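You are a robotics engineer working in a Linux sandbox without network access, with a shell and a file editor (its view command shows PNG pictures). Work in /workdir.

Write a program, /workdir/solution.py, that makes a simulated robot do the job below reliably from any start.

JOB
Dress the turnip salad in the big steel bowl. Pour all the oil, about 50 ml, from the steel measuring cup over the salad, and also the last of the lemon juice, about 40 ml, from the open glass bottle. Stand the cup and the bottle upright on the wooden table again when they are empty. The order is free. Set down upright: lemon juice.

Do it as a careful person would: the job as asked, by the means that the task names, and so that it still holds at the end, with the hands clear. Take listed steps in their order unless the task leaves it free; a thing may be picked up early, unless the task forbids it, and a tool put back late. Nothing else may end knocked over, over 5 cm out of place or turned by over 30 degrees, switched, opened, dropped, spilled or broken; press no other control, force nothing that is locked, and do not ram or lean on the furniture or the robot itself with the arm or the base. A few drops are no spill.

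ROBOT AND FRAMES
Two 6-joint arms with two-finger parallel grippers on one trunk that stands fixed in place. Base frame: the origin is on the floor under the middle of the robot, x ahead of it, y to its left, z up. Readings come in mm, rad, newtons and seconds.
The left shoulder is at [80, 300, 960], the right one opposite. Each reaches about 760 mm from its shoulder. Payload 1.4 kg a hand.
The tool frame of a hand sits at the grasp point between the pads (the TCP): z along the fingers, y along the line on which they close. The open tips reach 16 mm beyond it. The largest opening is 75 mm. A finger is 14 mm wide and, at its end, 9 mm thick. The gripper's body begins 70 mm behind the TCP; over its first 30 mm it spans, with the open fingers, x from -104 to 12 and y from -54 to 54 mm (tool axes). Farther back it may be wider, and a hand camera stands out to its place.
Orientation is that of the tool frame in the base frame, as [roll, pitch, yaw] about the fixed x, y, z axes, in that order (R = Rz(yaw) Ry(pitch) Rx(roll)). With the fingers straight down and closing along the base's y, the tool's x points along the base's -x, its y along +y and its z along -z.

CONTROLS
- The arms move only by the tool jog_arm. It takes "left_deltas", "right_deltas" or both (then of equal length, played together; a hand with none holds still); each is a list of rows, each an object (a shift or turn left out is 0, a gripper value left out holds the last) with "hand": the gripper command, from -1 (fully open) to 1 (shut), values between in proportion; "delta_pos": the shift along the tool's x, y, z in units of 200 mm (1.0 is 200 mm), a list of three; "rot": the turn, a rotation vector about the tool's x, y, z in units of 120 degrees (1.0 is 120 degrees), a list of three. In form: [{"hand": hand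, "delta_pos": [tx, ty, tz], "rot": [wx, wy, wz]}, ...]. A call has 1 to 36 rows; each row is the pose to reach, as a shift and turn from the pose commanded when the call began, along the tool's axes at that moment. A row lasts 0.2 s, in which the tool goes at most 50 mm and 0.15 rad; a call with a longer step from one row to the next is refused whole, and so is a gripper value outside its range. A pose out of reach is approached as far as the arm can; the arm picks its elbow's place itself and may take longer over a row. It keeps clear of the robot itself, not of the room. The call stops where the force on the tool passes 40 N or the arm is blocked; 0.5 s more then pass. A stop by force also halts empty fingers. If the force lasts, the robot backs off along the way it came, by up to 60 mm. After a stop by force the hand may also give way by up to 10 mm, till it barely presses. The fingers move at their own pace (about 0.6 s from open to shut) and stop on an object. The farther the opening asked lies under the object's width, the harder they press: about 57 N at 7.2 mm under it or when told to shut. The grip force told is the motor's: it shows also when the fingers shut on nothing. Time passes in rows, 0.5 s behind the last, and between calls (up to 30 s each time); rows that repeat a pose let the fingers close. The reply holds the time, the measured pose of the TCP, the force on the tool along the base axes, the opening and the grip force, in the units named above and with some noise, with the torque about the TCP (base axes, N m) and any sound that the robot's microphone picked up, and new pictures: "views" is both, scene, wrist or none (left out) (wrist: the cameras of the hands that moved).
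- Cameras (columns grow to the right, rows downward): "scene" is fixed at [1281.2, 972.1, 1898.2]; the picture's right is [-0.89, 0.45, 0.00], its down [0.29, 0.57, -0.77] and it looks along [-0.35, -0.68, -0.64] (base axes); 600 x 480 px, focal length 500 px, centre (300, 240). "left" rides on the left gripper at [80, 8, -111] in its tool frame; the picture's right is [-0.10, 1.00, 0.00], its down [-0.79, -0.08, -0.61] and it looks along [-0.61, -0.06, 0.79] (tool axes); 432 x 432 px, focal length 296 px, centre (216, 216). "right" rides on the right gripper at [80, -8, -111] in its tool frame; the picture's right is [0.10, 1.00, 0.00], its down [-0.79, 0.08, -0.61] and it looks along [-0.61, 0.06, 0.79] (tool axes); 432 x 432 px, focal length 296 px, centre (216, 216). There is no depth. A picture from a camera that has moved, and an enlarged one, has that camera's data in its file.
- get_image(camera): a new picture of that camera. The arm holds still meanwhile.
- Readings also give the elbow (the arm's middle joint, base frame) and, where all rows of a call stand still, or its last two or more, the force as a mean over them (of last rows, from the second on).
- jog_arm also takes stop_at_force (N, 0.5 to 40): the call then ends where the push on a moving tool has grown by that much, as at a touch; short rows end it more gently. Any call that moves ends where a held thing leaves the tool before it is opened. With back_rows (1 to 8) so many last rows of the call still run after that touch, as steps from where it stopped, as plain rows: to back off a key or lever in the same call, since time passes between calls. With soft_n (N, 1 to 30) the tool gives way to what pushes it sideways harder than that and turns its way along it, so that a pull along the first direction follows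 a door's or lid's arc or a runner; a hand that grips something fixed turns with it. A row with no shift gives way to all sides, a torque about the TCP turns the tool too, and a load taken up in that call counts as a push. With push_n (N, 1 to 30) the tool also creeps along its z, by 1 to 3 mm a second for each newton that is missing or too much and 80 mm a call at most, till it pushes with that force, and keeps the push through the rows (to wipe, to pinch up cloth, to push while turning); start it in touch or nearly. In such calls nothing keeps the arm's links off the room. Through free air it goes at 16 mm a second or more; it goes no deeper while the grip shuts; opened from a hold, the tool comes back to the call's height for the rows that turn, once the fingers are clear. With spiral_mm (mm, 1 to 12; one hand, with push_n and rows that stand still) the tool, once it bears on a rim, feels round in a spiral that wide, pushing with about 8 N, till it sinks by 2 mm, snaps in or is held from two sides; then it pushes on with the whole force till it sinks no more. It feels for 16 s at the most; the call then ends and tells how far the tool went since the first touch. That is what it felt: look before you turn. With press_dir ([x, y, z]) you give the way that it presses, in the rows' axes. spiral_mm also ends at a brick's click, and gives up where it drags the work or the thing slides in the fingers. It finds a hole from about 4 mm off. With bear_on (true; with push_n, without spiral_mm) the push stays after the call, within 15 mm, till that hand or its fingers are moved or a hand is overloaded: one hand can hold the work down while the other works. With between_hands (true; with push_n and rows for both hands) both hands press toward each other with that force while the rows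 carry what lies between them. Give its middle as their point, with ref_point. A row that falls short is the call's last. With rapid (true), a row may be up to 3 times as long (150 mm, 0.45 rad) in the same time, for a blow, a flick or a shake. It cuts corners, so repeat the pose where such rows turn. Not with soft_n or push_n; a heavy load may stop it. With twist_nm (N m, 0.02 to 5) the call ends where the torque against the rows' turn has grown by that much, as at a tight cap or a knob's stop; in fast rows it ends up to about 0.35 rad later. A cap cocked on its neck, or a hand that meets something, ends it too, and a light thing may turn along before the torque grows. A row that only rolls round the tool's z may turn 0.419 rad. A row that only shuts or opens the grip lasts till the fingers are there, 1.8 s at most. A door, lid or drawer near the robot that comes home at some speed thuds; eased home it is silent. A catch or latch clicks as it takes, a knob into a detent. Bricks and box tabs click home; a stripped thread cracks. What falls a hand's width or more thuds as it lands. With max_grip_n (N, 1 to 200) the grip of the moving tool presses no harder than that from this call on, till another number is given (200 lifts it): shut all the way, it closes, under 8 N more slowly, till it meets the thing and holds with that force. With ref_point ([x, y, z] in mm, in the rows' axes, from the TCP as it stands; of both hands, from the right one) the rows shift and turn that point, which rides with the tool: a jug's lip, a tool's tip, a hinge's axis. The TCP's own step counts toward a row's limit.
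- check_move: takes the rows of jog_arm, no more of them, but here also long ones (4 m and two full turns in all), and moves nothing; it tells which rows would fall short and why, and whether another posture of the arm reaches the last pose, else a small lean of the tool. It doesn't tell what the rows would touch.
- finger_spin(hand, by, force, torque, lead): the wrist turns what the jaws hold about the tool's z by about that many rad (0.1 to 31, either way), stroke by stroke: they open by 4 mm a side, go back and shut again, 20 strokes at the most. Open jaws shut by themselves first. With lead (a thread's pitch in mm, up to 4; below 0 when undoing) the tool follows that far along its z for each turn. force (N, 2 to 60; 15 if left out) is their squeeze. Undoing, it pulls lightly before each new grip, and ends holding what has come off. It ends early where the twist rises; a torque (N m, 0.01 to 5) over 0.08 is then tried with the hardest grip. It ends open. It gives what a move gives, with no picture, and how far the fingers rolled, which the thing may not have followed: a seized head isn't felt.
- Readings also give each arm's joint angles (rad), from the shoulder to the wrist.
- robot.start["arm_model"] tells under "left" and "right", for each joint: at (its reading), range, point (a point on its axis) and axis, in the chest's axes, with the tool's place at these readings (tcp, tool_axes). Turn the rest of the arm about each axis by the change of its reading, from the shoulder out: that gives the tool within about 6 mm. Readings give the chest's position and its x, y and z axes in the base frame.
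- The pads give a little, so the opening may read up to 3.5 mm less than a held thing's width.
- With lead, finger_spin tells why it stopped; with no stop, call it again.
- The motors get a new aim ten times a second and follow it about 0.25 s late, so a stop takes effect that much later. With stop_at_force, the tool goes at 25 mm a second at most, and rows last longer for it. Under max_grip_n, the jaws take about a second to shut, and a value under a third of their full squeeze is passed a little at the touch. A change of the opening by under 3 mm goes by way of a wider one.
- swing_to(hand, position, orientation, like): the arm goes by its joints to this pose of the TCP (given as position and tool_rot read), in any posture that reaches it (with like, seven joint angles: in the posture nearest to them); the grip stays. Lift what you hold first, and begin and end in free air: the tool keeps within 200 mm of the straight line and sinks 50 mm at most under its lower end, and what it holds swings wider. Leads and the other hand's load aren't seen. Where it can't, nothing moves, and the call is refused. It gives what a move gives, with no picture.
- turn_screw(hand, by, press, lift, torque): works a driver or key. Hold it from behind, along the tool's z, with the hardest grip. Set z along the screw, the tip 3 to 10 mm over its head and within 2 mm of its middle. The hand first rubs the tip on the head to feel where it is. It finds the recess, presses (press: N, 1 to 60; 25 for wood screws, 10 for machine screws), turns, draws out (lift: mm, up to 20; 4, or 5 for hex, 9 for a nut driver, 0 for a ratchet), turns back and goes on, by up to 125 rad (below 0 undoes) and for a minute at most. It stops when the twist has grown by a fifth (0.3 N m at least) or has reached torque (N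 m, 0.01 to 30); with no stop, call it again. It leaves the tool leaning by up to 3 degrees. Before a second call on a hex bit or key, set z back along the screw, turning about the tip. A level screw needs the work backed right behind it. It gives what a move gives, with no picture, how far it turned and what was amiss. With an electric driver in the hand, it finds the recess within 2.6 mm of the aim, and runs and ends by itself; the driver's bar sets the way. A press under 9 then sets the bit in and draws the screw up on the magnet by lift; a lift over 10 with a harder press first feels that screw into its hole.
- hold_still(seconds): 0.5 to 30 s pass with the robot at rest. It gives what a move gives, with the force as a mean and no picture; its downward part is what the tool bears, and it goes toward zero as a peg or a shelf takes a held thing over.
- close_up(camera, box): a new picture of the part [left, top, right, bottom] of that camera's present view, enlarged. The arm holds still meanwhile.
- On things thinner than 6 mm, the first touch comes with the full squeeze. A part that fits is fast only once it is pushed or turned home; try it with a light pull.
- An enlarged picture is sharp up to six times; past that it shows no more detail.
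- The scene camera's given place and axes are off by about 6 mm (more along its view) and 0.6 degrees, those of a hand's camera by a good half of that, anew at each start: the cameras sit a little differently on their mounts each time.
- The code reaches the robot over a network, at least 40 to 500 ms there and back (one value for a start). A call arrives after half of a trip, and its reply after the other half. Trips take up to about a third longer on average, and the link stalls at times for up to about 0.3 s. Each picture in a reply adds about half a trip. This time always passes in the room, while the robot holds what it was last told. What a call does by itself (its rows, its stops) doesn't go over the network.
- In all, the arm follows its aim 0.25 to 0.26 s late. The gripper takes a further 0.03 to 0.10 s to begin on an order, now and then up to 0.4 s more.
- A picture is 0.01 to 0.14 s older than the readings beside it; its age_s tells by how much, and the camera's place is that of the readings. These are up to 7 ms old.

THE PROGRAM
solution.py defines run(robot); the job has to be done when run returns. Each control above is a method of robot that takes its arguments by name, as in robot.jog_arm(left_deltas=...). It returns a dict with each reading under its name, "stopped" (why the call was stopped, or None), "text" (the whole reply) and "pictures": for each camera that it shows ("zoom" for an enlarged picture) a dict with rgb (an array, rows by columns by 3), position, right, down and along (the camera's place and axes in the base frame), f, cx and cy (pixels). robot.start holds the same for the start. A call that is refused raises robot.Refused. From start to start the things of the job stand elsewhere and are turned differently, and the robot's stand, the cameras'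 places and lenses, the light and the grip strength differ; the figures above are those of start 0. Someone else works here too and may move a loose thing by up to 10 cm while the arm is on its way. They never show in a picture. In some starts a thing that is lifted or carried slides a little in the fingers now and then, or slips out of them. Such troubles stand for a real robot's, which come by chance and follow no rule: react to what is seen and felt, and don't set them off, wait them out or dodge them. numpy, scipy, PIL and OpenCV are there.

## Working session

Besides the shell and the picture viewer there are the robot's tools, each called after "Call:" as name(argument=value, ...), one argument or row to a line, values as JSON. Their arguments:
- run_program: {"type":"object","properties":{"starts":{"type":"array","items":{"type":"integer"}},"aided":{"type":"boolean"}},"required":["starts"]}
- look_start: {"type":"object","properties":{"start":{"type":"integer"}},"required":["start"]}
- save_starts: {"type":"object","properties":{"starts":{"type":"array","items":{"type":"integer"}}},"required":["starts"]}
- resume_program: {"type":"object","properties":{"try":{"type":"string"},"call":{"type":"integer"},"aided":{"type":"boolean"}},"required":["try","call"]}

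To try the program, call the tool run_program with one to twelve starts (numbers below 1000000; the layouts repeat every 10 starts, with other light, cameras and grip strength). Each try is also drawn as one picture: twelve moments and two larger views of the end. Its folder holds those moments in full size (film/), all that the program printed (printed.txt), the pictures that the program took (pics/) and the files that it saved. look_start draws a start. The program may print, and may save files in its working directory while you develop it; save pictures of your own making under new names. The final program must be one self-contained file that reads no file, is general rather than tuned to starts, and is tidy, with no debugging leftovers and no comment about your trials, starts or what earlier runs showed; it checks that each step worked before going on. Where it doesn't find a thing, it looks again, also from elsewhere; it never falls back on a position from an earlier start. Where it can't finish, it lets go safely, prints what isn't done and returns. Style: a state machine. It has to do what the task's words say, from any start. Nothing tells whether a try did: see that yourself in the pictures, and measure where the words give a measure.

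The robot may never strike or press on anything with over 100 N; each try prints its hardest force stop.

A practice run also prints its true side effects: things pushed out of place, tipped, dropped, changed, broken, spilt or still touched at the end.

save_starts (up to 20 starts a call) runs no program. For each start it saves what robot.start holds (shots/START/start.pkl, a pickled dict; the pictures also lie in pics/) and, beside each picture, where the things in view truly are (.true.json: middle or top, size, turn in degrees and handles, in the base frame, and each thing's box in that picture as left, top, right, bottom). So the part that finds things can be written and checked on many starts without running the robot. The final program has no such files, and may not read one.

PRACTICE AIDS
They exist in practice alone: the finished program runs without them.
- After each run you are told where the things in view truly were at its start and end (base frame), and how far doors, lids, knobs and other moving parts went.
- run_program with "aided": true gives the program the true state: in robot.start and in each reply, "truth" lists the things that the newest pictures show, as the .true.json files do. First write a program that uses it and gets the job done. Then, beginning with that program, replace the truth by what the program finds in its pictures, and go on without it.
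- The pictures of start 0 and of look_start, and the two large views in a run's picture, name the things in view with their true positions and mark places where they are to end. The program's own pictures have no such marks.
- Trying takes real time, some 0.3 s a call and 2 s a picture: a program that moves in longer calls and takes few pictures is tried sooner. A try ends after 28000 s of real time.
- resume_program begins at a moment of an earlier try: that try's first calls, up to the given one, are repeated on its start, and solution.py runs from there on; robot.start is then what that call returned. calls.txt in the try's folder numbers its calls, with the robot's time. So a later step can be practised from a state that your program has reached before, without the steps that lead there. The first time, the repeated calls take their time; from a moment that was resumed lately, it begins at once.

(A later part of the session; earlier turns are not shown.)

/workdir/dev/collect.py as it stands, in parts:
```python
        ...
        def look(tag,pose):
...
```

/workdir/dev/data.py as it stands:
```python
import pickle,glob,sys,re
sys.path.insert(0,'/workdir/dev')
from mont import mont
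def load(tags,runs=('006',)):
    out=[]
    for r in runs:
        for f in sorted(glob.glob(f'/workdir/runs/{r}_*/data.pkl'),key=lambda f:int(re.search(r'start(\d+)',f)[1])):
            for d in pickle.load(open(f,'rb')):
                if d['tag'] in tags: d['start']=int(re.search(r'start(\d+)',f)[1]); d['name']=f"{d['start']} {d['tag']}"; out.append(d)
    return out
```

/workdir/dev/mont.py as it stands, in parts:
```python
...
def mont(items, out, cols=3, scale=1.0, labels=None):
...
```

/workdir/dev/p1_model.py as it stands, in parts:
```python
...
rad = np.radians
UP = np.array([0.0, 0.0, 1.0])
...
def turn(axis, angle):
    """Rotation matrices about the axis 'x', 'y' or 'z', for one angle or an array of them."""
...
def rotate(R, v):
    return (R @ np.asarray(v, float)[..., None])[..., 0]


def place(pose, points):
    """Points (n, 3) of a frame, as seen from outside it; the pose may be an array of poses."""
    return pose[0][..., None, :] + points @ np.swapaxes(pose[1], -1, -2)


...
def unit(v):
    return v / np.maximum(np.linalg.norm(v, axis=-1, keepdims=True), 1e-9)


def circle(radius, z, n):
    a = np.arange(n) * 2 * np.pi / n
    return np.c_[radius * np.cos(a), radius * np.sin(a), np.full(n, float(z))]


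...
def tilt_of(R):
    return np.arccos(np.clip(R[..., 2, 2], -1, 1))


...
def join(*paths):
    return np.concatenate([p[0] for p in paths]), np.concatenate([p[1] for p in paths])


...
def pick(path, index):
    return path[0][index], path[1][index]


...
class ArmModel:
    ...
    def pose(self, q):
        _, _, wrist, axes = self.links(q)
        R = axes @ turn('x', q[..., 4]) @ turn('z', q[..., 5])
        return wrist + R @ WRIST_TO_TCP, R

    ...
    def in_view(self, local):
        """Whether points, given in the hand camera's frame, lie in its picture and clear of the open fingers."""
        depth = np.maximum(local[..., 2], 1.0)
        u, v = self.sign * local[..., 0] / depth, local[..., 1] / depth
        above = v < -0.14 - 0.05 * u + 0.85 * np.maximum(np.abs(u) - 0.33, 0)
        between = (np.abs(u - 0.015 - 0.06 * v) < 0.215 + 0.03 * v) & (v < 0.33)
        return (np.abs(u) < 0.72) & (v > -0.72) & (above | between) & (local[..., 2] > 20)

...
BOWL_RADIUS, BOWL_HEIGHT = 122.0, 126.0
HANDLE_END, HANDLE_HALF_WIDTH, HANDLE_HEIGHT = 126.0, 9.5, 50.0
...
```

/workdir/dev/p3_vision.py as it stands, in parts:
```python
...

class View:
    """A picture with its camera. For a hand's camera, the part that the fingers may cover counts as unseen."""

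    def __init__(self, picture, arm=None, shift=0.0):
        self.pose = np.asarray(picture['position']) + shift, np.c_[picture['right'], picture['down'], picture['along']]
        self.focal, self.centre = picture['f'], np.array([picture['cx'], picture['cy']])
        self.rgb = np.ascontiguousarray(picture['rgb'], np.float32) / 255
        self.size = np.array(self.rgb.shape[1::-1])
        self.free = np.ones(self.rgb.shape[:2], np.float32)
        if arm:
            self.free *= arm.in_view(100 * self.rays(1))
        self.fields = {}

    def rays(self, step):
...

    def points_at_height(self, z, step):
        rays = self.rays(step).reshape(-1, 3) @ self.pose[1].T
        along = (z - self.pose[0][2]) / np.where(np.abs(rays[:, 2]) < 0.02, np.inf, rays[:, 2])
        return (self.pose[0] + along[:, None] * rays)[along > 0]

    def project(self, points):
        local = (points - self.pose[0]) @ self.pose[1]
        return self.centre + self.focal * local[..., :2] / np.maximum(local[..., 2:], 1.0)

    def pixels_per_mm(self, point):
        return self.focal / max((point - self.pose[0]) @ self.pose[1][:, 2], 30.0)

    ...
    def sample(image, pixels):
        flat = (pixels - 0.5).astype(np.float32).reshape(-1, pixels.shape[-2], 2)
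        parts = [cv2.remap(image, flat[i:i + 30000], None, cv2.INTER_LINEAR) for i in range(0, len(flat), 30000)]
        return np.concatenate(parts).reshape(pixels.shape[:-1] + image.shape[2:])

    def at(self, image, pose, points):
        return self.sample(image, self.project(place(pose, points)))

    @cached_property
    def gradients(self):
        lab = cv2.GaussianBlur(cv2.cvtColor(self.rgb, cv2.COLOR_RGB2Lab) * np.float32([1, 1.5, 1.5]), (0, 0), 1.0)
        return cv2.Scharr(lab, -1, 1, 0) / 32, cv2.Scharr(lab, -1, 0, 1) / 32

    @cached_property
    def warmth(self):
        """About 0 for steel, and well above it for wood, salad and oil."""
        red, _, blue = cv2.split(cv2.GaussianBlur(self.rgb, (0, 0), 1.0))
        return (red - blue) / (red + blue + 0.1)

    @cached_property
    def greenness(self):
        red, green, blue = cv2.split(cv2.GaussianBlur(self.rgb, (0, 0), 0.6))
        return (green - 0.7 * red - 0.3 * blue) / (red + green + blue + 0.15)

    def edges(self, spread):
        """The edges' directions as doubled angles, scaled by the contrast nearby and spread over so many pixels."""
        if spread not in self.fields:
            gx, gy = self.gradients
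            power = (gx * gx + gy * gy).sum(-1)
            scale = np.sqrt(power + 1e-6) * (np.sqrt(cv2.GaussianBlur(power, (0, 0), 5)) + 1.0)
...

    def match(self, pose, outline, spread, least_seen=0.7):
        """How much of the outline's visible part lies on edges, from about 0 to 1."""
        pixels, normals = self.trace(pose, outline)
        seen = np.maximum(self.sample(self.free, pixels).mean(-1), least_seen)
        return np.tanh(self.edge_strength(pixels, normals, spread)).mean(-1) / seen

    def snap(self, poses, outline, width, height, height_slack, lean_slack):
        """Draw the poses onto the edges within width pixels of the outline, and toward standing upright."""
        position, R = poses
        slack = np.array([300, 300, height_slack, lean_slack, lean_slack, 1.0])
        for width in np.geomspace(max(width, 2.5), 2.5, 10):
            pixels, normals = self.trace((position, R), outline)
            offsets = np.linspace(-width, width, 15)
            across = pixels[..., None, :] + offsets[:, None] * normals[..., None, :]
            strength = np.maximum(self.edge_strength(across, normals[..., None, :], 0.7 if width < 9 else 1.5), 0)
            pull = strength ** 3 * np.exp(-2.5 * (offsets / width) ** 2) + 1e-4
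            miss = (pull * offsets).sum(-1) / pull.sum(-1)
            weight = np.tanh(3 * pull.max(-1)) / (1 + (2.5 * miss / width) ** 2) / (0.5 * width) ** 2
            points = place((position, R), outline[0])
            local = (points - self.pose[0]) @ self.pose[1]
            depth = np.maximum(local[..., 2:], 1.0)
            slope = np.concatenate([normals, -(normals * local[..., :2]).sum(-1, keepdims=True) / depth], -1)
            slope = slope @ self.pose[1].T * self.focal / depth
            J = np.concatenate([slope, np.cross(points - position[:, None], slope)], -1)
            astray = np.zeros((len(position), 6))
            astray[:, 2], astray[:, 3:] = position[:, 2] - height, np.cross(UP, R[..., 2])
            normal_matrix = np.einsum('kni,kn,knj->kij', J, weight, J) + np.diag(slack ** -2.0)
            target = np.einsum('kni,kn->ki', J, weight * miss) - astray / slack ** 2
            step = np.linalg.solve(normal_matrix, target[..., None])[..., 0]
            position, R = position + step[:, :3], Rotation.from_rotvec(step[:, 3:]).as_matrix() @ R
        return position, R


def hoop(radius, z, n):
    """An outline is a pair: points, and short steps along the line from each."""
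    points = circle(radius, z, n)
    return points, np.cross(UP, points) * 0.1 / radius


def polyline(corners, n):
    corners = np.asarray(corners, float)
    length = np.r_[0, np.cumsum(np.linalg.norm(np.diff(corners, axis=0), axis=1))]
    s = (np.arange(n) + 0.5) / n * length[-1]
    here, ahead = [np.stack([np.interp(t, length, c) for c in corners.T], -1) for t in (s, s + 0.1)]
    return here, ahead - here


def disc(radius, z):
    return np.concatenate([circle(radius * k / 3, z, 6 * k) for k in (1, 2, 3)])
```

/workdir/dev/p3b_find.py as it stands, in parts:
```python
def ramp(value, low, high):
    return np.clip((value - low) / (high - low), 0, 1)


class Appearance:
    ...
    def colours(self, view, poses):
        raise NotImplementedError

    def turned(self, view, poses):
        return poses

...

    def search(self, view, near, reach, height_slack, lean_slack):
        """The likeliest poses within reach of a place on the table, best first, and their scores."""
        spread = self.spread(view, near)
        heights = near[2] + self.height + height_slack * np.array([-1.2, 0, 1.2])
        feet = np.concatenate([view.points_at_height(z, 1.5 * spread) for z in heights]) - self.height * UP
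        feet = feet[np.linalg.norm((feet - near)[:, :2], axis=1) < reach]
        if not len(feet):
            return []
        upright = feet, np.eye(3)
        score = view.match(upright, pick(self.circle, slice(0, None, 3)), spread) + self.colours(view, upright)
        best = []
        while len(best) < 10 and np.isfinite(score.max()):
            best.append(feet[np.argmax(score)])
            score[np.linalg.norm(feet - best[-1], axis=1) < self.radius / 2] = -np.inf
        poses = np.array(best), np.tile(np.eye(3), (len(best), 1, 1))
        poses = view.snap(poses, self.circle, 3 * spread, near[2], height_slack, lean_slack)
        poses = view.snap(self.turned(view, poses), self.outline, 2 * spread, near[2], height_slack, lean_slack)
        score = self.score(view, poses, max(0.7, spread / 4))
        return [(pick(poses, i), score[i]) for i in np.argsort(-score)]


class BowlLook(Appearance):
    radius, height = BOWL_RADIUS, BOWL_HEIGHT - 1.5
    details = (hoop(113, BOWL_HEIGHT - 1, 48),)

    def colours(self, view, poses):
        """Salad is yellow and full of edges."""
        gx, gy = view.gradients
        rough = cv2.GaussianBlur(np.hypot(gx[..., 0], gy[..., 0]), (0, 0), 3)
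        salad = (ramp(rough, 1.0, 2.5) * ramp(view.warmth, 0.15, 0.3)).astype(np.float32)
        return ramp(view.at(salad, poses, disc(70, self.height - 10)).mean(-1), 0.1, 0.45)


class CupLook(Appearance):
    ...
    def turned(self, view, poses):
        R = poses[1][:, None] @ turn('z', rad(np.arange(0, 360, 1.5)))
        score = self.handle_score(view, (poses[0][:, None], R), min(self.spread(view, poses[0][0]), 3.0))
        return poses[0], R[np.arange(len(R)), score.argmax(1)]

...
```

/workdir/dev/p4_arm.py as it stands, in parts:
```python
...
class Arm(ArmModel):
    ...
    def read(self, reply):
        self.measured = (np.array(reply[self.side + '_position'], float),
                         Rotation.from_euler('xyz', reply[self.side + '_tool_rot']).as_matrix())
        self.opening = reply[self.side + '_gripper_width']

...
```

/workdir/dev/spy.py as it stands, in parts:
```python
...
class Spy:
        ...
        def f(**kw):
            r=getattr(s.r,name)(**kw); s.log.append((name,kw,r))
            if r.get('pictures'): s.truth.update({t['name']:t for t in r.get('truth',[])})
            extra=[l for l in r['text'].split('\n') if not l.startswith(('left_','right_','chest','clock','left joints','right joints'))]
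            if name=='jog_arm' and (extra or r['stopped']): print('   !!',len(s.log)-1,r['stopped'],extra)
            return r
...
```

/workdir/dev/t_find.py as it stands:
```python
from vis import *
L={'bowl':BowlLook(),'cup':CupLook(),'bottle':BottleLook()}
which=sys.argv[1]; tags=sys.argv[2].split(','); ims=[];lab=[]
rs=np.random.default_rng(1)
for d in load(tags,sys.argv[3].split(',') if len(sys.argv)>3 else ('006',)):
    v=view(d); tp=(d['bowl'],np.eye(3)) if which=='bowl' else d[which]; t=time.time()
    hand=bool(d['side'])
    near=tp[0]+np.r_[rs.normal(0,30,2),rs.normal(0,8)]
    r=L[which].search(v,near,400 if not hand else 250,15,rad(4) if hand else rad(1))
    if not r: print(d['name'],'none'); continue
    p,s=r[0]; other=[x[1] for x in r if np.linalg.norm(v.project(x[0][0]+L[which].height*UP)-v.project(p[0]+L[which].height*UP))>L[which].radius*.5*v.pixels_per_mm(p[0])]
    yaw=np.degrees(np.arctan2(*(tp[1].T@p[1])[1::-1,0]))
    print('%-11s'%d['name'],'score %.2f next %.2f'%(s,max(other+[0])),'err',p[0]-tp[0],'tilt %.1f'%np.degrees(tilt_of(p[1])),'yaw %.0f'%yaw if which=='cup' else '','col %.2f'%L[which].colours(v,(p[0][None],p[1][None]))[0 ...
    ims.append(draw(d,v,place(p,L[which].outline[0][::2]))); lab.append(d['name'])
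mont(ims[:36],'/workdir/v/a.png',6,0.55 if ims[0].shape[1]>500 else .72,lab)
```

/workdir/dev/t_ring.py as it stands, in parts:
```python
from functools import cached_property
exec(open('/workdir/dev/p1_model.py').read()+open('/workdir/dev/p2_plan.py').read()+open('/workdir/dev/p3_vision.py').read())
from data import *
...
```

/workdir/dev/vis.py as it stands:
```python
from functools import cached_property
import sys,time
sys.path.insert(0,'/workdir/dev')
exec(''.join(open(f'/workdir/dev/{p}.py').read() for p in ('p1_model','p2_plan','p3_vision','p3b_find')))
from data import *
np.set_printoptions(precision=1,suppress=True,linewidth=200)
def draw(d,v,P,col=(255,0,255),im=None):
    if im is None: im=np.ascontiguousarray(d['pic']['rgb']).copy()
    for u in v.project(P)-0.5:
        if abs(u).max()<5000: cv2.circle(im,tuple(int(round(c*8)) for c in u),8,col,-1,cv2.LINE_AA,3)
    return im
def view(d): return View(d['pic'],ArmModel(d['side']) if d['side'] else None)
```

```bash
cd /workdir/dev; python - <<'EOF'
s=open('p3_vision.py').read()
s=s.replace('''    def points_at_height(self, z, step):
        rays = self.rays(step).reshape(-1, 3) @ self.pose[1].T
        along = (z - self.pose[0][2]) / np.where(np.abs(rays[:, 2]) < 0.02, np.inf, rays[:, 2])
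        return (self.pose[0] + along[:, None] * rays)[along > 0]
''','''    def points_at_height(self, z, step, up=UP):
        """Where a grid of pixels meets a level plane, if up is how the vertical appears."""
        rays = self.rays(step).reshape(-1, 3) @ self.pose[1].T
        along = (z - self.pose[0][2]) / np.where(np.abs(rays @ up) < 0.02, np.inf, rays @ up)
        return (self.pose[0] + along[:, None] * rays)[along > 0]
''')
s=s.replace('''        if arm:
            self.free *= arm.in_view(100 * self.rays(1))
''','''        self.lean_slack = rad(4) if arm else rad(0.5)
        if arm:
            self.free *= arm.in_view(100 * self.rays(1))
''')
s=s.replace('''    def snap(self, poses, outline, width, height, height_slack, lean_slack):
        """Draw the poses onto the edges within width pixels of the outline, and toward standing upright."""
        position, R = poses
        slack = np.array([300, 300, height_slack, lean_slack, lean_slack, 1.0])
''','''    def snap(self, poses, outline, width, height, height_slack):
        """Draw the poses onto the edges within width pixels of the outline, and toward standing on the table."""
        position, R = poses
        stiffness = np.diag(np.array([300, 300, 300, self.lean_slack, self.lean_slack, 1.0]) ** -2.0)
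''')
s=s.replace('''            astray = np.zeros((len(position), 6))
            astray[:, 2], astray[:, 3:] = position[:, 2] - height, np.cross(UP, R[..., 2])
            normal_matrix = np.einsum('kni,kn,knj->kij', J, weight, J) + np.diag(slack ** -2.0)
            target = np.einsum('kni,kn->ki', J, weight * miss) - astray / slack ** 2
            step = np.linalg.solve(normal_matrix, target[..., None])[..., 0]
''','''            up, away = R[..., 2], position - self.pose[0]
            J = np.concatenate([J, np.c_[up, np.cross(up, away)][:, None]], 1)
            miss = np.c_[miss, height - self.pose[0][2] - (away * up).sum(-1)]
            weight = np.c_[weight, np.full(len(up), height_slack ** -2.0)]
            target = np.einsum('kni,kn->ki', J, weight * miss) - np.c_[0 * up, np.cross(UP, up)] @ stiffness
            step = np.linalg.solve(np.einsum('kni,kn,knj->kij', J, weight, J) + stiffness, target[..., None])[..., 0]
''')
open('p3_vision.py','w').write(s)
s=open('p3b_find.py').read()
a=s.index("    def search(self"); b=s.index("class BowlLook")
s=s[:a]+'''    def search(self, view, near, reach, height_slack):
        """The likeliest poses within reach of a place on the table, best first, and their scores."""
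        spread = self.spread(view, near)
        across = unit(np.cross(near - view.pose[0], UP))
        guesses = []
        for nod in (-1.3, 0, 1.3):
            R = Rotation.from_rotvec(nod * view.lean_slack * across).as_matrix()
            height = near[2] + self.height + nod * height_slack / 2
            feet = view.points_at_height(height, 1.5 * spread, R[:, 2]) - self.height * R[:, 2]
            feet = feet[np.linalg.norm((feet - near)[:, :2], axis=1) < reach]
            guesses.append((feet, np.tile(R, (len(feet), 1, 1))))
        poses = join(*guesses)
        if not len(poses[0]):
            return []
        score = view.match(poses, pick(self.circle, slice(0, None, 3)), spread) + self.colours(view, poses)
        best = []
        while len(best) < 12 and np.isfinite(score.max()):
            best.append(np.argmax(score))
            score[np.linalg.norm(poses[0] - poses[0][best[-1]], axis=1) < self.radius / 3] = -np.inf
        poses = view.snap(pick(poses, best), self.circle, 3 * spread, near[2], height_slack)
        poses = view.snap(self.turned(view, poses), self.outline, 2 * spread, near[2], height_slack)
        score = self.score(view, poses, max(0.7, spread / 4))
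        return [(pick(poses, i), score[i]) for i in np.argsort(-score)]


'''+s[b:]
s=s.replace("ramp(view.at(salad, poses, disc(70, self.height - 10)).mean(-1), 0.1, 0.45)","ramp(view.at(salad, poses, disc(70, self.height - 10)).mean(-1), 0.05, 0.25)")
open('p3b_find.py','w').write(s)
s=open('t_find.py').read()
s=s.replace(",15,rad(4) if hand else rad(1))",",15)").replace("'err',p[0]-tp[0]","'err',lev(p,d)-tp[0]").replace("which=sys","lev=lambda p,d:p[0] if not d['side'] else d['tool'][0]+Rotation.from_rotvec(np.cross(p[1][:,2],UP)).apply(p[0]-d['tool'][0])\nwhich=sys")
open('t_find.py','w').write(s)
EOF
python t_find.py bowl hbowl > o1.txt & python t_find.py bottle tileR,overb,overbz,closeb,closebz,tileL; wait; cat o1.txt
```

```text
0 tileL none
0 tileR     score 0.87 next 0.00 err [13.7 21.7 -5.8] tilt 0.3  col 1.00 6.6s
0 overb     score 0.63 next 0.07 err [-3.6  4.8 13.3] tilt 6.7  col 1.00 2.3s
0 overbz    score 0.89 next 0.00 err [ 1.7  3.8 11.2] tilt 6.6  col 1.00 0.3s
0 closeb    score 0.17 next 0.00 err [-31.    8.5  16.5] tilt 2.9  col 0.33 0.7s
0 closebz   score 0.20 next 0.06 err [-27.7  11.8  12.4] tilt 6.2  col 0.46 0.4s
1 tileL     score 0.05 next 0.01 err [110.8 285.5  -3.8] tilt 0.2  col 0.21 0.4s
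1 tileR     score 0.77 next 0.00 err [8.9 3.5 6.7] tilt 0.8  col 1.00 6.8s
1 overb     score 0.72 next 0.58 err [ 25.2  -1.4 -10. ] tilt 2.3  col 1.00 0.6s
1 overbz    score 0.87 next 0.03 err [-2.3  1.   0. ] tilt 0.6  col 1.00 0.4s
1 closeb    score 0.68 next 0.00 err [9.4 1.2 7.1] tilt 1.5  col 0.88 2.7s
1 closebz   score 0.84 next 0.50 err [0.9 0.4 2.5] tilt 1.3  col 1.00 0.5s
2 tileL none
2 tileR     score 0.86 next 0.00 err [ 28.4  26.8 -21.3] tilt 0.5  col 1.00 7.8s
2 overb     score 0.50 next 0.36 err [5.5 7.9 2.8] tilt 2.3  col 0.77 3.1s
2 overbz    score 0.83 next 0.60 err [0.6 5.9 3.3] tilt 3.9  col 1.00 0.4s
2 closeb    score 0.44 next 0.00 err [-1.2  5.1 11.7] tilt 3.4  col 0.61 2.8s
2 closebz   score 0.80 next 0.39 err [-1.1  3.7 11.5] tilt 4.4  col 1.00 0.3s
3 tileL none
3 tileR     score 0.66 next 0.00 err [-3.9 -7.8  8.9] tilt 0.4  col 1.00 6.0s
3 overb     score 0.75 next 0.62 err [-3.2  1.4  1.6] tilt 3.1  col 1.00 2.3s
3 overbz    score 0.91 next 0.77 err [ 1.  -0.5 -1.3] tilt 3.0  col 1.00 0.3s
3 closeb    score 0.73 next 0.00 err [-5.3  0.2 -1.7] tilt 1.8  col 1.00 2.6s
3 closebz   score 0.84 next 0.33 err [ 0.2 -2.6  6.7] tilt 2.6  col 1.00 0.3s
4 tileL     score 0.00 next 0.00 err [ 80.3 421.8  -5.7] tilt 0.2  col 0.00 0.3s
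4 tileR     score 0.83 next 0.00 err [ 5.8 -2.7 32.1] tilt 1.2  col 1.00 7.4s
4 overb     score 0.69 next 0.64 err [-10.2   4.6   0.9] tilt 2.2  col 1.00 2.7s
4 overbz    score 0.89 next 0.76 err [-0.8  4.5 -6.5] tilt 1.2  col 1.00 0.3s
4 closeb    score 0.63 next 0.00 err [ 7.7  5.7 -3. ] tilt 0.8  col 0.87 2.8s
4 closebz   score 0.83 next 0.60 err [ 2.4  1.5 -2.8] tilt 2.2  col 1.00 0.4s
5 tileL     score 0.00 next 0.00 err [ 55.4 407.1  -0. ] tilt 0.1  col 0.00 0.3s
5 tileR     score 0.78 next 0.00 err [ 11.5 -11.4   4.8] tilt 0.6  col 1.00 8.4s
5 overb     score 0.61 next 0.61 err [ 10.9  -9.6 -16.7] tilt 3.6  col 0.92 2.3s
5 overbz    score 0.83 next 0.67 err [-2.2 -7.4 -5.1] tilt 3.5  col 1.00 0.3s
5 closeb    score 0.61 next 0.36 err [13.   2.3 -2.5] tilt 4.6  col 0.88 2.8s
5 closebz   score 0.83 next 0.41 err [ 3.6 -1.7 -9.3] tilt 4.9  col 1.00 0.3s
6 tileL     score 0.00 next 0.00 err [206.5 400.2   1.6] tilt 0.6  col 0.00 0.3s
6 tileR     score 0.82 next 0.00 err [28.2 15.9 34.9] tilt 0.6  col 1.00 5.6s
6 overb     score 0.79 next 0.60 err [-5.2  0.9 -2.8] tilt 1.8  col 1.00 2.7s
6 overbz    score 0.88 next 0.80 err [-2.8  1.3 -2.8] tilt 1.7  col 1.00 0.4s
6 closeb    score 0.70 next 0.32 err [ 1.9  0.9 -6.7] tilt 2.6  col 0.84 2.6s
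6 closebz   score 0.89 next 0.63 err [ 2.4  1.9 -2.4] tilt 3.4  col 1.00 0.3s
7 tileL     score 0.03 next 0.00 err [202.9 276.   14.1] tilt 0.3  col 0.10 0.8s
7 tileR     score 0.72 next 0.10 err [ 0.8  5.4 -3.6] tilt 0.4  col 1.00 4.5s
7 overb     score 0.08 next 0.07 err [-48.1 139.6 -21.2] tilt 6.0  col 0.18 2.5s
7 overbz    score 0.46 next 0.44 err [ 28.8  -3.1 -11.2] tilt 1.6  col 0.58 0.3s
7 closeb    score 0.36 next 0.00 err [ 5.9 12.9  0.3] tilt 4.1  col 0.45 0.5s
7 closebz   score 0.88 next 0.19 err [ 5.9  0.9 -1.8] tilt 5.0  col 1.00 0.3s
8 tileL     score 0.00 next 0.00 err [157.4 235.5   5.3] tilt 0.2  col 0.00 1.0s
8 tileR     score 0.76 next 0.00 err [ 9.4  2.7 10.1] tilt 0.9  col 1.00 6.3s
8 overb     score 0.55 next 0.45 err [-0.3  1.5  0.6] tilt 2.0  col 0.79 2.5s
8 overbz    score 0.88 next 0.74 err [-1.5  0.4  1.7] tilt 1.5  col 1.00 0.2s
8 closeb    score 0.55 next 0.00 err [-0.9  6.4 -2. ] tilt 5.3  col 0.82 0.7s
8 closebz   score 0.80 next 0.59 err [-3.3  4.2  4.3] tilt 1.3  col 1.00 0.4s
10 tileL none
10 tileR    score 0.88 next 0.15 err [16.3  5.7 -6.4] tilt 0.3  col 1.00 6.0s
10 overb    score 0.46 next 0.01 err [16.1 -4.9  8. ] tilt 1.9  col 0.77 2.4s
10 overbz   score 0.88 next 0.72 err [-1.5 -0.8  2.5] tilt 5.9  col 1.00 0.3s
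10 closeb   score 0.12 next 0.00 err [13.9 -7.4 19.4] tilt 7.3  col 0.17 0.5s
10 closebz  score 0.73 next 0.54 err [-4.4 -6.6 23.7] tilt 3.1  col 0.92 0.2s
11 tileL    score 0.00 next 0.00 err [-105.7  412.2   -7.4] tilt 0.0  col 0.00 0.2s
11 tileR    score 0.87 next 0.00 err [ 2.1  3.8 15.2] tilt 0.6  col 1.00 7.1s
11 overb    score 0.75 next 0.74 err [ 32.6  -0.9 -17.8] tilt 3.0  col 1.00 2.7s
11 overbz   score 0.90 next 0.81 err [0.4 2.1 3. ] tilt 2.0  col 1.00 0.4s
11 closeb   score 0.67 next 0.31 err [-1.5 -1.   2.6] tilt 1.6  col 0.88 2.6s
11 closebz  score 0.82 next 0.54 err [-2.1 -1.3  3.5] tilt 2.1  col 1.00 0.3s
12 tileL    score 0.06 next 0.03 err [  2.3 363.7  24.5] tilt 0.3  col 0.42 0.4s
12 tileR    score 0.89 next 0.00 err [ 8.   3.9 -6. ] tilt 0.2  col 1.00 7.3s
12 overb    score 0.28 next 0.25 err [-8.1  1.1 -2.8] tilt 9.3  col 0.47 3.0s
12 overbz   score 0.79 next 0.59 err [1.5 3.5 4.8] tilt 3.7  col 1.00 0.5s
12 closeb   score 0.74 next 0.40 err [-0.4  4.2 13.2] tilt 2.9  col 0.95 2.9s
12 closebz  score 0.85 next 0.62 err [ 0.8  3.1 14.8] tilt 3.3  col 1.00 0.3s
0 hbowl     score 0.83 next 0.50 err [-6.4 -3.8  7.6] tilt 3.4  col 1.00 0.4s
0 hbowl     score 0.85 next 0.54 err [-0.6 18.9 16.2] tilt 5.4  col 1.00 0.2s
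1 hbowl     score 0.79 next 0.55 err [0.6 8.1 3.6] tilt 4.8  col 1.00 0.2s
1 hbowl     score 0.89 next 0.54 err [-3.4  4.7 -0.9] tilt 0.4  col 1.00 0.3s
2 hbowl     score 0.86 next 0.46 err [-1.9 -0.5  7.1] tilt 2.4  col 1.00 0.3s
2 hbowl     score 0.85 next 0.30 err [-1.3 10.2  6.2] tilt 3.5  col 1.00 0.3s
3 hbowl     score 0.73 next 0.47 err [ 12.1 -26.1   2.6] tilt 5.8  col 1.00 0.2s
3 hbowl     score 0.91 next 0.44 err [9.9 2.2 2.2] tilt 1.5  col 1.00 0.2s
4 hbowl     score 0.80 next 0.48 err [-1.  -6.8  4.3] tilt 1.3  col 1.00 0.2s
4 hbowl     score 0.82 next 0.56 err [  4.5  12.4 -10.5] tilt 2.2  col 1.00 0.3s
5 hbowl     score 0.78 next 0.48 err [-5.1  2.8 -3.6] tilt 4.3  col 1.00 0.3s
5 hbowl     score 0.88 next 0.40 err [  5.5  -8.6 -10.2] tilt 4.2  col 1.00 0.3s
6 hbowl     score 0.73 next 0.50 err [ 17.4 -12.5   5. ] tilt 7.2  col 1.00 0.3s
6 hbowl     score 0.88 next 0.51 err [ 0.3  4.  -6.2] tilt 2.6  col 1.00 0.3s
7 hbowl     score 0.82 next 0.46 err [  5.2   2.  -10.4] tilt 2.5  col 1.00 0.2s
7 hbowl     score 0.87 next 0.27 err [ 4.8 -0.8 -0.6] tilt 1.6  col 1.00 0.2s
8 hbowl     score 0.79 next 0.54 err [-0.2 -8.5 10.3] tilt 3.7  col 1.00 0.2s
8 hbowl     score 0.88 next 0.40 err [-2.2  3.3  1.1] tilt 2.1  col 1.00 0.2s
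10 hbowl    score 0.82 next 0.45 err [-7.3 -1.7  7.6] tilt 3.5  col 1.00 0.2s
10 hbowl    score 0.81 next 0.51 err [ 7.  19.   1.3] tilt 5.4  col 1.00 0.2s
11 hbowl    score 0.81 next 0.48 err [ 3.2 -2.   6.2] tilt 4.2  col 1.00 0.2s
11 hbowl    score 0.86 next 0.51 err [-2.6  3.2  1.2] tilt 1.3  col 1.00 0.2s
12 hbowl    score 0.80 next 0.40 err [-2.7 -7.   4.4] tilt 2.2  col 1.00 0.2s
12 hbowl    score 0.88 next 0.58 err [2.8 9.  7. ] tilt 3.5  col 1.00 0.3s
```

```bash
cd /workdir/dev; python - <<'EOF'
s=open('p3_vision.py').read()
s=s.replace("(green - 0.7 * red - 0.3 * blue) / (red + green + blue + 0.15)","(green - np.maximum(red, blue)) / (red + green + blue + 0.15)")
s=s.replace('''    @cached_property
    def greenness(self):''','''    @cached_property
    def steel(self):
        """From 0 to 1: how much greyer than the table's wood each pixel is."""
        wood = max(np.percentile(self.warmth[self.free > 0], 75), 0.2)
        return ramp(self.warmth / wood, 0.9, 0.55)

    @cached_property
    def salad(self):
        """From 0 to 1: how yellow and full of edges it is round each pixel."""
        gx, gy = self.gradients
        return ramp(cv2.GaussianBlur(np.hypot(gx[..., 0], gy[..., 0]), (0, 0), 3), 1.0, 2.5) * ramp(self.warmth, 0.15, 0.3)

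    @cached_property
    def greenness(self):''')
s=s.replace('''    @cached_property
    def gradients''','''    def average(self, image, pose, points):
        """The image's mean over those of the points that are in view."""
        pixels = self.project(place(pose, points))
        seen = self.sample(self.free, pixels)
        return (self.sample(image, pixels) * seen).sum(-1) / np.maximum(seen.sum(-1), len(points) / 6)

    @cached_property
    def gradients''')
s=s.replace('''class View:''','''def ramp(value, low, high):
    return np.clip((value - low) / (high - low), 0, 1)


class View:''')
s=s.replace("spread, least_seen=0.7):","spread, least_seen=0.7):")
open('p3_vision.py','w').write(s)
EOF
cat > p3b_find.py <<'EOF'


class Appearance:
    """How a thing shows in pictures: a level circle to search for, further outlines, and its colours."""
    radius = height = 0.0
    details = ()

    def __init__(self):
        self.circle = hoop(self.radius, self.height, 64)
        self.outline = join(self.circle, *self.details)

    def colours(self, view, poses):
        """From 0 to 1: how well the colours fit."""
        raise NotImplementedError

    def turned(self, view, poses):
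        """The poses, turned about their own z so that the details fit."""
        return poses

    def score(self, view, poses, spread):
        return view.match(poses, self.circle, spread) * self.colours(view, poses)

    def spread(self, view, foot):
        return float(np.clip(np.round(self.radius * view.pixels_per_mm(foot + self.height * UP) / 14), 1, 8))

    def search(self, view, near, reach, height_slack):
        """The likeliest poses within reach of a place on the table, best first, each with its score."""
        spread = self.spread(view, near)
        across = unit(np.cross(near - view.pose[0], UP))
        guesses = []
        for nod in (-1.3, 0, 1.3) if view.lean_slack > rad(1) else (0,):
            R = Rotation.from_rotvec(nod * view.lean_slack * across).as_matrix()
            feet = view.points_at_height(near[2] + self.height, 1.5 * spread, R[:, 2]) - self.height * R[:, 2]
            feet = feet[np.linalg.norm((feet - near)[:, :2], axis=1) < reach]
            guesses.append((feet, np.tile(R, (len(feet), 1, 1))))
        poses = join(*guesses)
        if not len(poses[0]):
            return []
        score = view.match(poses, pick(self.circle, slice(0, None, 4)), spread) + self.colours(view, poses)
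        poses = view.snap(distinct(poses, score, self.radius / 3, 12), self.circle, 3 * spread, near[2], height_slack)
        poses = view.snap(self.turned(view, poses), self.outline, 2 * spread, near[2], height_slack)
        score = self.score(view, poses, max(0.7, spread / 4))
        return [(pick(poses, i), score[i]) for i in np.argsort(-score)]

    def track(self, view, guess, slack):
        """The pose close to the guess that fits a picture from nearby, which may show only a part, and its score."""
        random = np.random.default_rng(0)
        middle = guess[0] + self.grip_point @ guess[1].T
        lean = Rotation.from_rotvec(random.normal(0, view.lean_slack * min(slack / 12, 1), (6000, 3))).as_matrix()
        poses = middle + random.normal(0, slack, (6000, 3)) + rotate(lean, guess[0] - middle), lean @ guess[1]
        poses = self.facing(view, poses)
        poses = distinct(poses, self.close_score(view, poses, 4.0), 2.0, 32)
        poses = view.snap(poses, self.close_outline, 14, guess[0][2], 25)
        score = self.close_score(view, poses, 1.0)
        astray = np.linalg.norm(place(poses, self.grip_point[None])[:, 0] - middle, axis=1) / slack
        best = np.argmax(score - 0.004 * astray ** 2)
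        return pick(poses, best), score[best]

    def facing(self, view, poses):
        return poses


def distinct(poses, score, apart, count):
    """The poses with the best scores, leaving out those close to a better one."""
    best, score = [], score.copy()
    while len(best) < count and np.isfinite(score.max()):
        best.append(np.argmax(score))
        score[np.linalg.norm(poses[0] - poses[0][best[-1]], axis=1) < apart] = -np.inf
    return pick(poses, best)


class BowlLook(Appearance):
    radius, height = BOWL_RADIUS, BOWL_HEIGHT - 1.5
    details = (hoop(113, BOWL_HEIGHT - 1, 48),)

    def colours(self, view, poses):
        return ramp(view.average(view.salad, poses, disc(70, self.height - 10)), 0.05, 0.25)


class CupLook(Appearance):
    radius, height = 39.3, 51.5
    handle = polyline([(x, y, HANDLE_HEIGHT) for x, y in (
        (48, 8.2), (80, 8.2), (100, 9.2), (115, 10.1), (121, 8.3), (124.5, 4), (125.3, 0),
        (124.5, -4), (121, -8.3), (115, -10.1), (100, -9.2), (80, -8.2), (48, -8.2))], 48)
    details = (handle,)
    close_outline = join(hoop(radius, height, 64), handle)
    grip_point = np.array([69.0, 0, HANDLE_HEIGHT])

    def colours(self, view, poses):
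        return ramp(view.average(view.steel, poses, disc(32, self.height)), 0.1, 0.45)

    def handle_score(self, view, poses, spread):
        blade = np.array([(x, y, HANDLE_HEIGHT) for x in range(52, 120, 11) for y in (-4, 4)])
        return view.match(poses, self.handle, spread) * (0.5 + 0.5 * view.average(view.steel, poses, blade))

    def turned(self, view, poses):
        R = poses[1][:, None] @ turn('z', rad(np.arange(0, 360, 1.5)))
        score = self.handle_score(view, (poses[0][:, None], R), min(self.spread(view, poses[0][0]), 3.0))
        return poses[0], R[np.arange(len(R)), score.argmax(1)]

    def score(self, view, poses, spread, least_seen=0.7):
        rim = view.match(poses, self.circle, spread, least_seen) * self.colours(view, poses)
        return np.sqrt(ramp(rim, 0, 1) * ramp(self.handle_score(view, poses, spread), 0, 1))

    def close_score(self, view, poses, spread):
        return self.score(view, poses, spread, 0.35)


class BottleLook(Appearance):
    """The glass hardly shows, but the green ring on its neck does, and so do the label and the juice."""
    radius, height = 15.5, 165.0
    juice = join(hoop(27.3, 21, 24), hoop(27.3, 3.5, 24))
    details = (juice,)
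    sides = join(*[polyline([(-4, s * r, low), (-4, s * r, high)], n)
                   for s in (1, -1) for r, low, high, n in ((27, 4, 21, 8), (29.7, 25, 105, 14))])
    close_outline = join(hoop(radius, height, 32), juice, sides, hoop(30, 42, 16), hoop(30, 105, 16))
    grip_point = np.array([0, 0, 80.0])

    def colours(self, view, poses):
        inside, on, outside = [view.at(view.greenness, poses, circle(r, self.height, 12)) for r in (6, 13.8, 22)]
        return ramp(ramp(on - np.maximum(inside, outside), 0.005, 0.035).mean(-1), 0.1, 0.75)

    def facing(self, view, poses):
        toward = rotate(np.swapaxes(poses[1], 1, 2), poses[0] - view.pose[0])
        return poses[0], poses[1] @ turn('z', np.arctan2(toward[:, 1], toward[:, 0]))

    def close_score(self, view, poses, spread):
        return view.match(poses, self.close_outline, spread, 0.6)
EOF
cat > t_track.py <<'EOF'
from vis import *
L={'cup':CupLook(),'bottle':BottleLook()}
which=sys.argv[1]; tags=sys.argv[2].split(','); ims=[];lab=[]
rs=np.random.default_rng(1); look=L[which]
for d in load(tags,sys.argv[3].split(',') if len(sys.argv)>3 else ('006',)):
    v=view(d); tp=d[which]; t=time.time(); g=look.grip_point[None]
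    ref,s0=look.track(v,tp,12); out=[]
    for k in range(3):
        p,s=look.track(v,(place(ref,g)[0]+rs.normal(0,8,3)-tp[1]@g[0],tp[1]),12); out.append('%.1f(%.2f)'%(np.linalg.norm(place(p,g)-place(ref,g)),s))
    mv=[]
    for k in range(4):
        a=rs.uniform(0,6.28); p,s=look.track(v,(tp[0]+rs.uniform(50,100)*np.array([np.cos(a),np.sin(a),0]),tp[1]),12); e=np.linalg.norm(place(p,g)-place(ref,g)); mv.append('%.2f'%s if e>6 else 'ok')
    print('%-10s'%d['name'],'%.2f'%s0,(place(ref,g)-place(tp,g))[0],'tilt %.1f'%np.degrees(tilt_of(ref[1])),'again',*out,'moved',*mv,'%.1fs'%((time.time()-t)/8))
    ims.append(draw(d,v,place(ref,look.close_outline[0]))); lab.append(d['name'])
mont(ims[:24],f'/workdir/v/{which}.png',6,.75,lab)
EOF
python t_track.py cup closem,prem > o1.txt & python t_track.py bottle closeb,preb; wait; cat o1.txt
```

```text
0 closeb   0.63 [-5.7 -0.8 33.8] tilt 5.6 again 0.0(0.63) 0.1(0.63) 0.1(0.63) moved 0.28 0.40 0.24 0.33 0.6s
0 preb     0.62 [-5.4  1.6 31.9] tilt 5.7 again 0.1(0.62) 0.1(0.61) 0.1(0.62) moved 0.26 0.45 ok 0.25 0.6s
1 closeb   0.50 [ 1.1 -0.9 -0.3] tilt 1.6 again 0.4(0.44) 0.1(0.50) 0.1(0.50) moved 0.34 0.30 0.31 0.31 0.6s
1 preb     0.49 [ 0.8  1.4 -0.8] tilt 1.6 again 0.1(0.49) 0.1(0.49) 0.1(0.49) moved 0.29 0.36 0.36 0.33 0.5s
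2 closeb   0.61 [-0.4  4.8 14.3] tilt 3.8 again 0.0(0.61) 0.0(0.61) 0.0(0.61) moved 0.24 0.24 0.26 0.25 0.5s
2 preb     0.60 [-0.6  4.7 13.7] tilt 3.8 again 0.2(0.60) 0.1(0.60) 0.2(0.60) moved 0.22 0.31 0.18 0.34 0.6s
3 closeb   0.55 [ 1.5 -3.4  3.5] tilt 2.4 again 0.1(0.55) 0.0(0.55) 0.1(0.54) moved 0.27 0.22 0.29 0.32 0.5s
3 preb     0.53 [ 2.1 -0.9  3.8] tilt 2.3 again 0.4(0.53) 0.2(0.54) 0.1(0.53) moved 0.34 0.34 0.23 0.24 0.5s
4 closeb   0.50 [ 3.1  2.4 -4.7] tilt 0.9 again 0.3(0.50) 0.1(0.51) 0.1(0.51) moved 0.25 0.26 0.25 0.25 0.5s
4 preb     0.57 [ 3.2  4.  -5.2] tilt 1.3 again 0.0(0.57) 0.1(0.56) 0.0(0.57) moved 0.32 0.19 0.27 0.34 0.5s
5 closeb   0.55 [  2.5   1.5 -12.7] tilt 5.1 again 0.1(0.55) 0.3(0.56) 0.3(0.56) moved 0.22 0.32 0.23 0.28 0.5s
5 preb     0.56 [  2.6   3.  -12.4] tilt 5.2 again 0.1(0.56) 0.1(0.56) 0.2(0.56) moved 0.37 0.33 0.34 0.30 0.4s
6 closeb   0.61 [ 1.8 -1.3 -7.6] tilt 3.4 again 0.3(0.61) 0.1(0.61) 0.0(0.61) moved ok 0.30 0.44 ok 0.5s
6 preb     0.57 [ 1.5 -0.8 -6.9] tilt 3.5 again 0.2(0.57) 0.2(0.57) 0.1(0.57) moved 0.27 0.31 0.29 ok 0.5s
7 closeb   0.57 [  6.4   0.1 -10.3] tilt 3.2 again 0.3(0.56) 0.2(0.56) 0.1(0.57) moved 0.28 0.32 0.38 0.22 0.5s
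7 preb     0.57 [ 6.5  2.5 -7.8] tilt 3.5 again 0.2(0.57) 0.3(0.57) 0.3(0.57) moved 0.20 0.32 0.39 0.29 0.5s
8 closeb   0.59 [-1.9  3.8  5.5] tilt 2.5 again 0.0(0.59) 0.0(0.59) 0.0(0.59) moved 0.30 0.27 0.22 0.29 0.6s
8 preb     0.58 [-3.   3.9  5.3] tilt 2.2 again 0.0(0.58) 0.1(0.58) 0.1(0.58) moved 0.35 0.33 0.36 0.31 0.5s
10 closeb  0.63 [-2.5 -6.8 25.2] tilt 5.3 again 0.0(0.63) 0.0(0.63) 0.1(0.63) moved 0.40 0.34 0.41 0.30 0.5s
10 preb    0.59 [-2.4 -4.7 23.6] tilt 5.3 again 0.1(0.59) 0.1(0.59) 0.1(0.59) moved 0.24 0.26 0.24 0.42 0.5s
11 closeb  0.51 [-1.2 -2.   2.1] tilt 1.9 again 0.1(0.51) 0.0(0.51) 0.1(0.51) moved 0.33 0.30 0.34 0.28 0.5s
11 preb    0.50 [-0.3  0.4  1.8] tilt 2.1 again 0.1(0.49) 0.1(0.50) 0.1(0.50) moved 0.34 0.34 0.35 0.26 0.6s
12 closeb  0.60 [ 0.6  1.9 16.6] tilt 4.1 again 0.1(0.59) 0.1(0.60) 0.0(0.60) moved 0.26 0.27 0.40 0.28 0.6s
12 preb    0.61 [-0.1  2.2 16. ] tilt 4.2 again 0.1(0.61) 0.1(0.61) 0.1(0.61) moved 0.35 0.35 0.23 0.27 0.5s
0 closem   0.68 [ 21.3 -22.8  13.3] tilt 7.1 again 14.9(0.70) 29.4(0.77) 16.1(0.70) moved 0.52 0.63 0.83 0.73 0.5s
0 prem     0.83 [ 0.1 -3.   6.7] tilt 3.7 again 0.1(0.83) 0.9(0.83) 0.6(0.83) moved 0.22 0.32 0.31 0.08 0.5s
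1 closem   0.84 [4.4 0.1 6.2] tilt 6.2 again 0.7(0.84) 0.0(0.84) 0.0(0.84) moved 0.41 0.47 ok 0.69 0.4s
1 prem     0.89 [5.2 3.  5.1] tilt 5.6 again 0.0(0.89) 0.0(0.89) 0.0(0.89) moved ok 0.10 0.40 0.64 0.5s
2 closem   0.88 [-1.1 -3.3  3.9] tilt 1.8 again 0.0(0.88) 0.0(0.88) 0.0(0.88) moved 0.37 0.29 0.27 0.24 0.5s
2 prem     0.89 [-1.3 -3.5  4.1] tilt 1.7 again 0.0(0.89) 0.0(0.89) 0.0(0.89) moved 0.42 0.39 0.42 ok 0.5s
3 closem   0.78 [ 4.8 -4.5  8.3] tilt 4.3 again 0.2(0.77) 0.1(0.78) 0.2(0.77) moved 0.49 0.73 0.44 0.47 0.5s
3 prem     0.87 [ 5.2 -8.   8.6] tilt 4.2 again 0.0(0.87) 0.0(0.87) 0.0(0.87) moved 0.33 0.17 0.13 0.68 0.5s
4 closem   0.78 [ 0.5 -5.4  2.7] tilt 1.0 again 0.0(0.78) 0.0(0.78) 0.0(0.78) moved 0.41 0.42 0.65 0.10 0.5s
4 prem     0.85 [ 1.1 -1.4  2.2] tilt 1.0 again 0.0(0.85) 0.0(0.85) 0.0(0.85) moved 0.32 0.63 0.09 ok 0.4s
5 closem   0.87 [-0.7  7.4  4. ] tilt 3.8 again 0.0(0.87) 0.1(0.87) 0.0(0.87) moved 0.70 0.64 0.36 0.28 0.4s
5 prem     0.91 [-2.2  3.   3.8] tilt 3.7 again 0.0(0.91) 0.0(0.91) 0.0(0.91) moved 0.63 0.42 0.53 0.71 0.5s
6 closem   0.75 [ 2.2  5.5 10.5] tilt 2.4 again 0.1(0.74) 28.2(0.76) 34.7(0.70) moved 0.72 0.50 0.69 0.74 0.4s
6 prem     0.91 [3.1 1.6 9.6] tilt 1.7 again 0.0(0.91) 0.0(0.91) 0.0(0.91) moved 0.15 0.87 0.31 0.80 0.4s
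7 closem   0.89 [ 2.2  6.5 -6.5] tilt 2.3 again 0.3(0.89) 0.1(0.89) 0.1(0.89) moved 0.38 0.79 ok 0.46 0.4s
7 prem     0.90 [ 3.2  8.3 -5.7] tilt 2.5 again 0.2(0.90) 0.2(0.90) 0.0(0.90) moved 0.68 0.39 ok 0.40 0.5s
8 closem   0.86 [-0.2 -3.3  4.7] tilt 1.5 again 0.0(0.86) 0.0(0.86) 0.0(0.86) moved ok 0.57 0.27 ok 0.5s
8 prem     0.88 [-0.5 -6.2  4.9] tilt 1.5 again 0.0(0.88) 0.0(0.88) 0.0(0.88) moved 0.22 0.38 0.35 0.58 0.5s
10 closem  0.70 [ 3.6  3.7 13.9] tilt 5.2 again 32.2(0.74) 52.6(0.77) 31.5(0.73) moved 0.67 0.77 0.76 0.79 0.5s
10 prem    0.83 [-0.5 -1.5  7. ] tilt 3.8 again 0.0(0.83) 0.3(0.83) 0.1(0.83) moved 0.38 0.81 0.67 0.53 0.4s
11 closem  0.79 [ 6.6  0.3 10.1] tilt 6.2 again 0.0(0.79) 0.0(0.79) 0.5(0.79) moved 0.58 0.81 0.85 0.53 0.4s
11 prem    0.93 [9.2 2.5 9.4] tilt 5.7 again 0.0(0.93) 0.0(0.93) 0.2(0.93) moved 0.83 0.78 ok 0.12 0.4s
12 closem  0.87 [ 3.8 -5.3  4.2] tilt 0.9 again 0.0(0.87) 0.0(0.87) 0.0(0.87) moved 0.44 ok ok ok 0.4s
12 prem    0.84 [ 3.9 -5.4  3. ] tilt 1.4 again 0.1(0.84) 0.1(0.84) 0.0(0.84) moved 0.60 ok 0.59 0.40 0.4s
```

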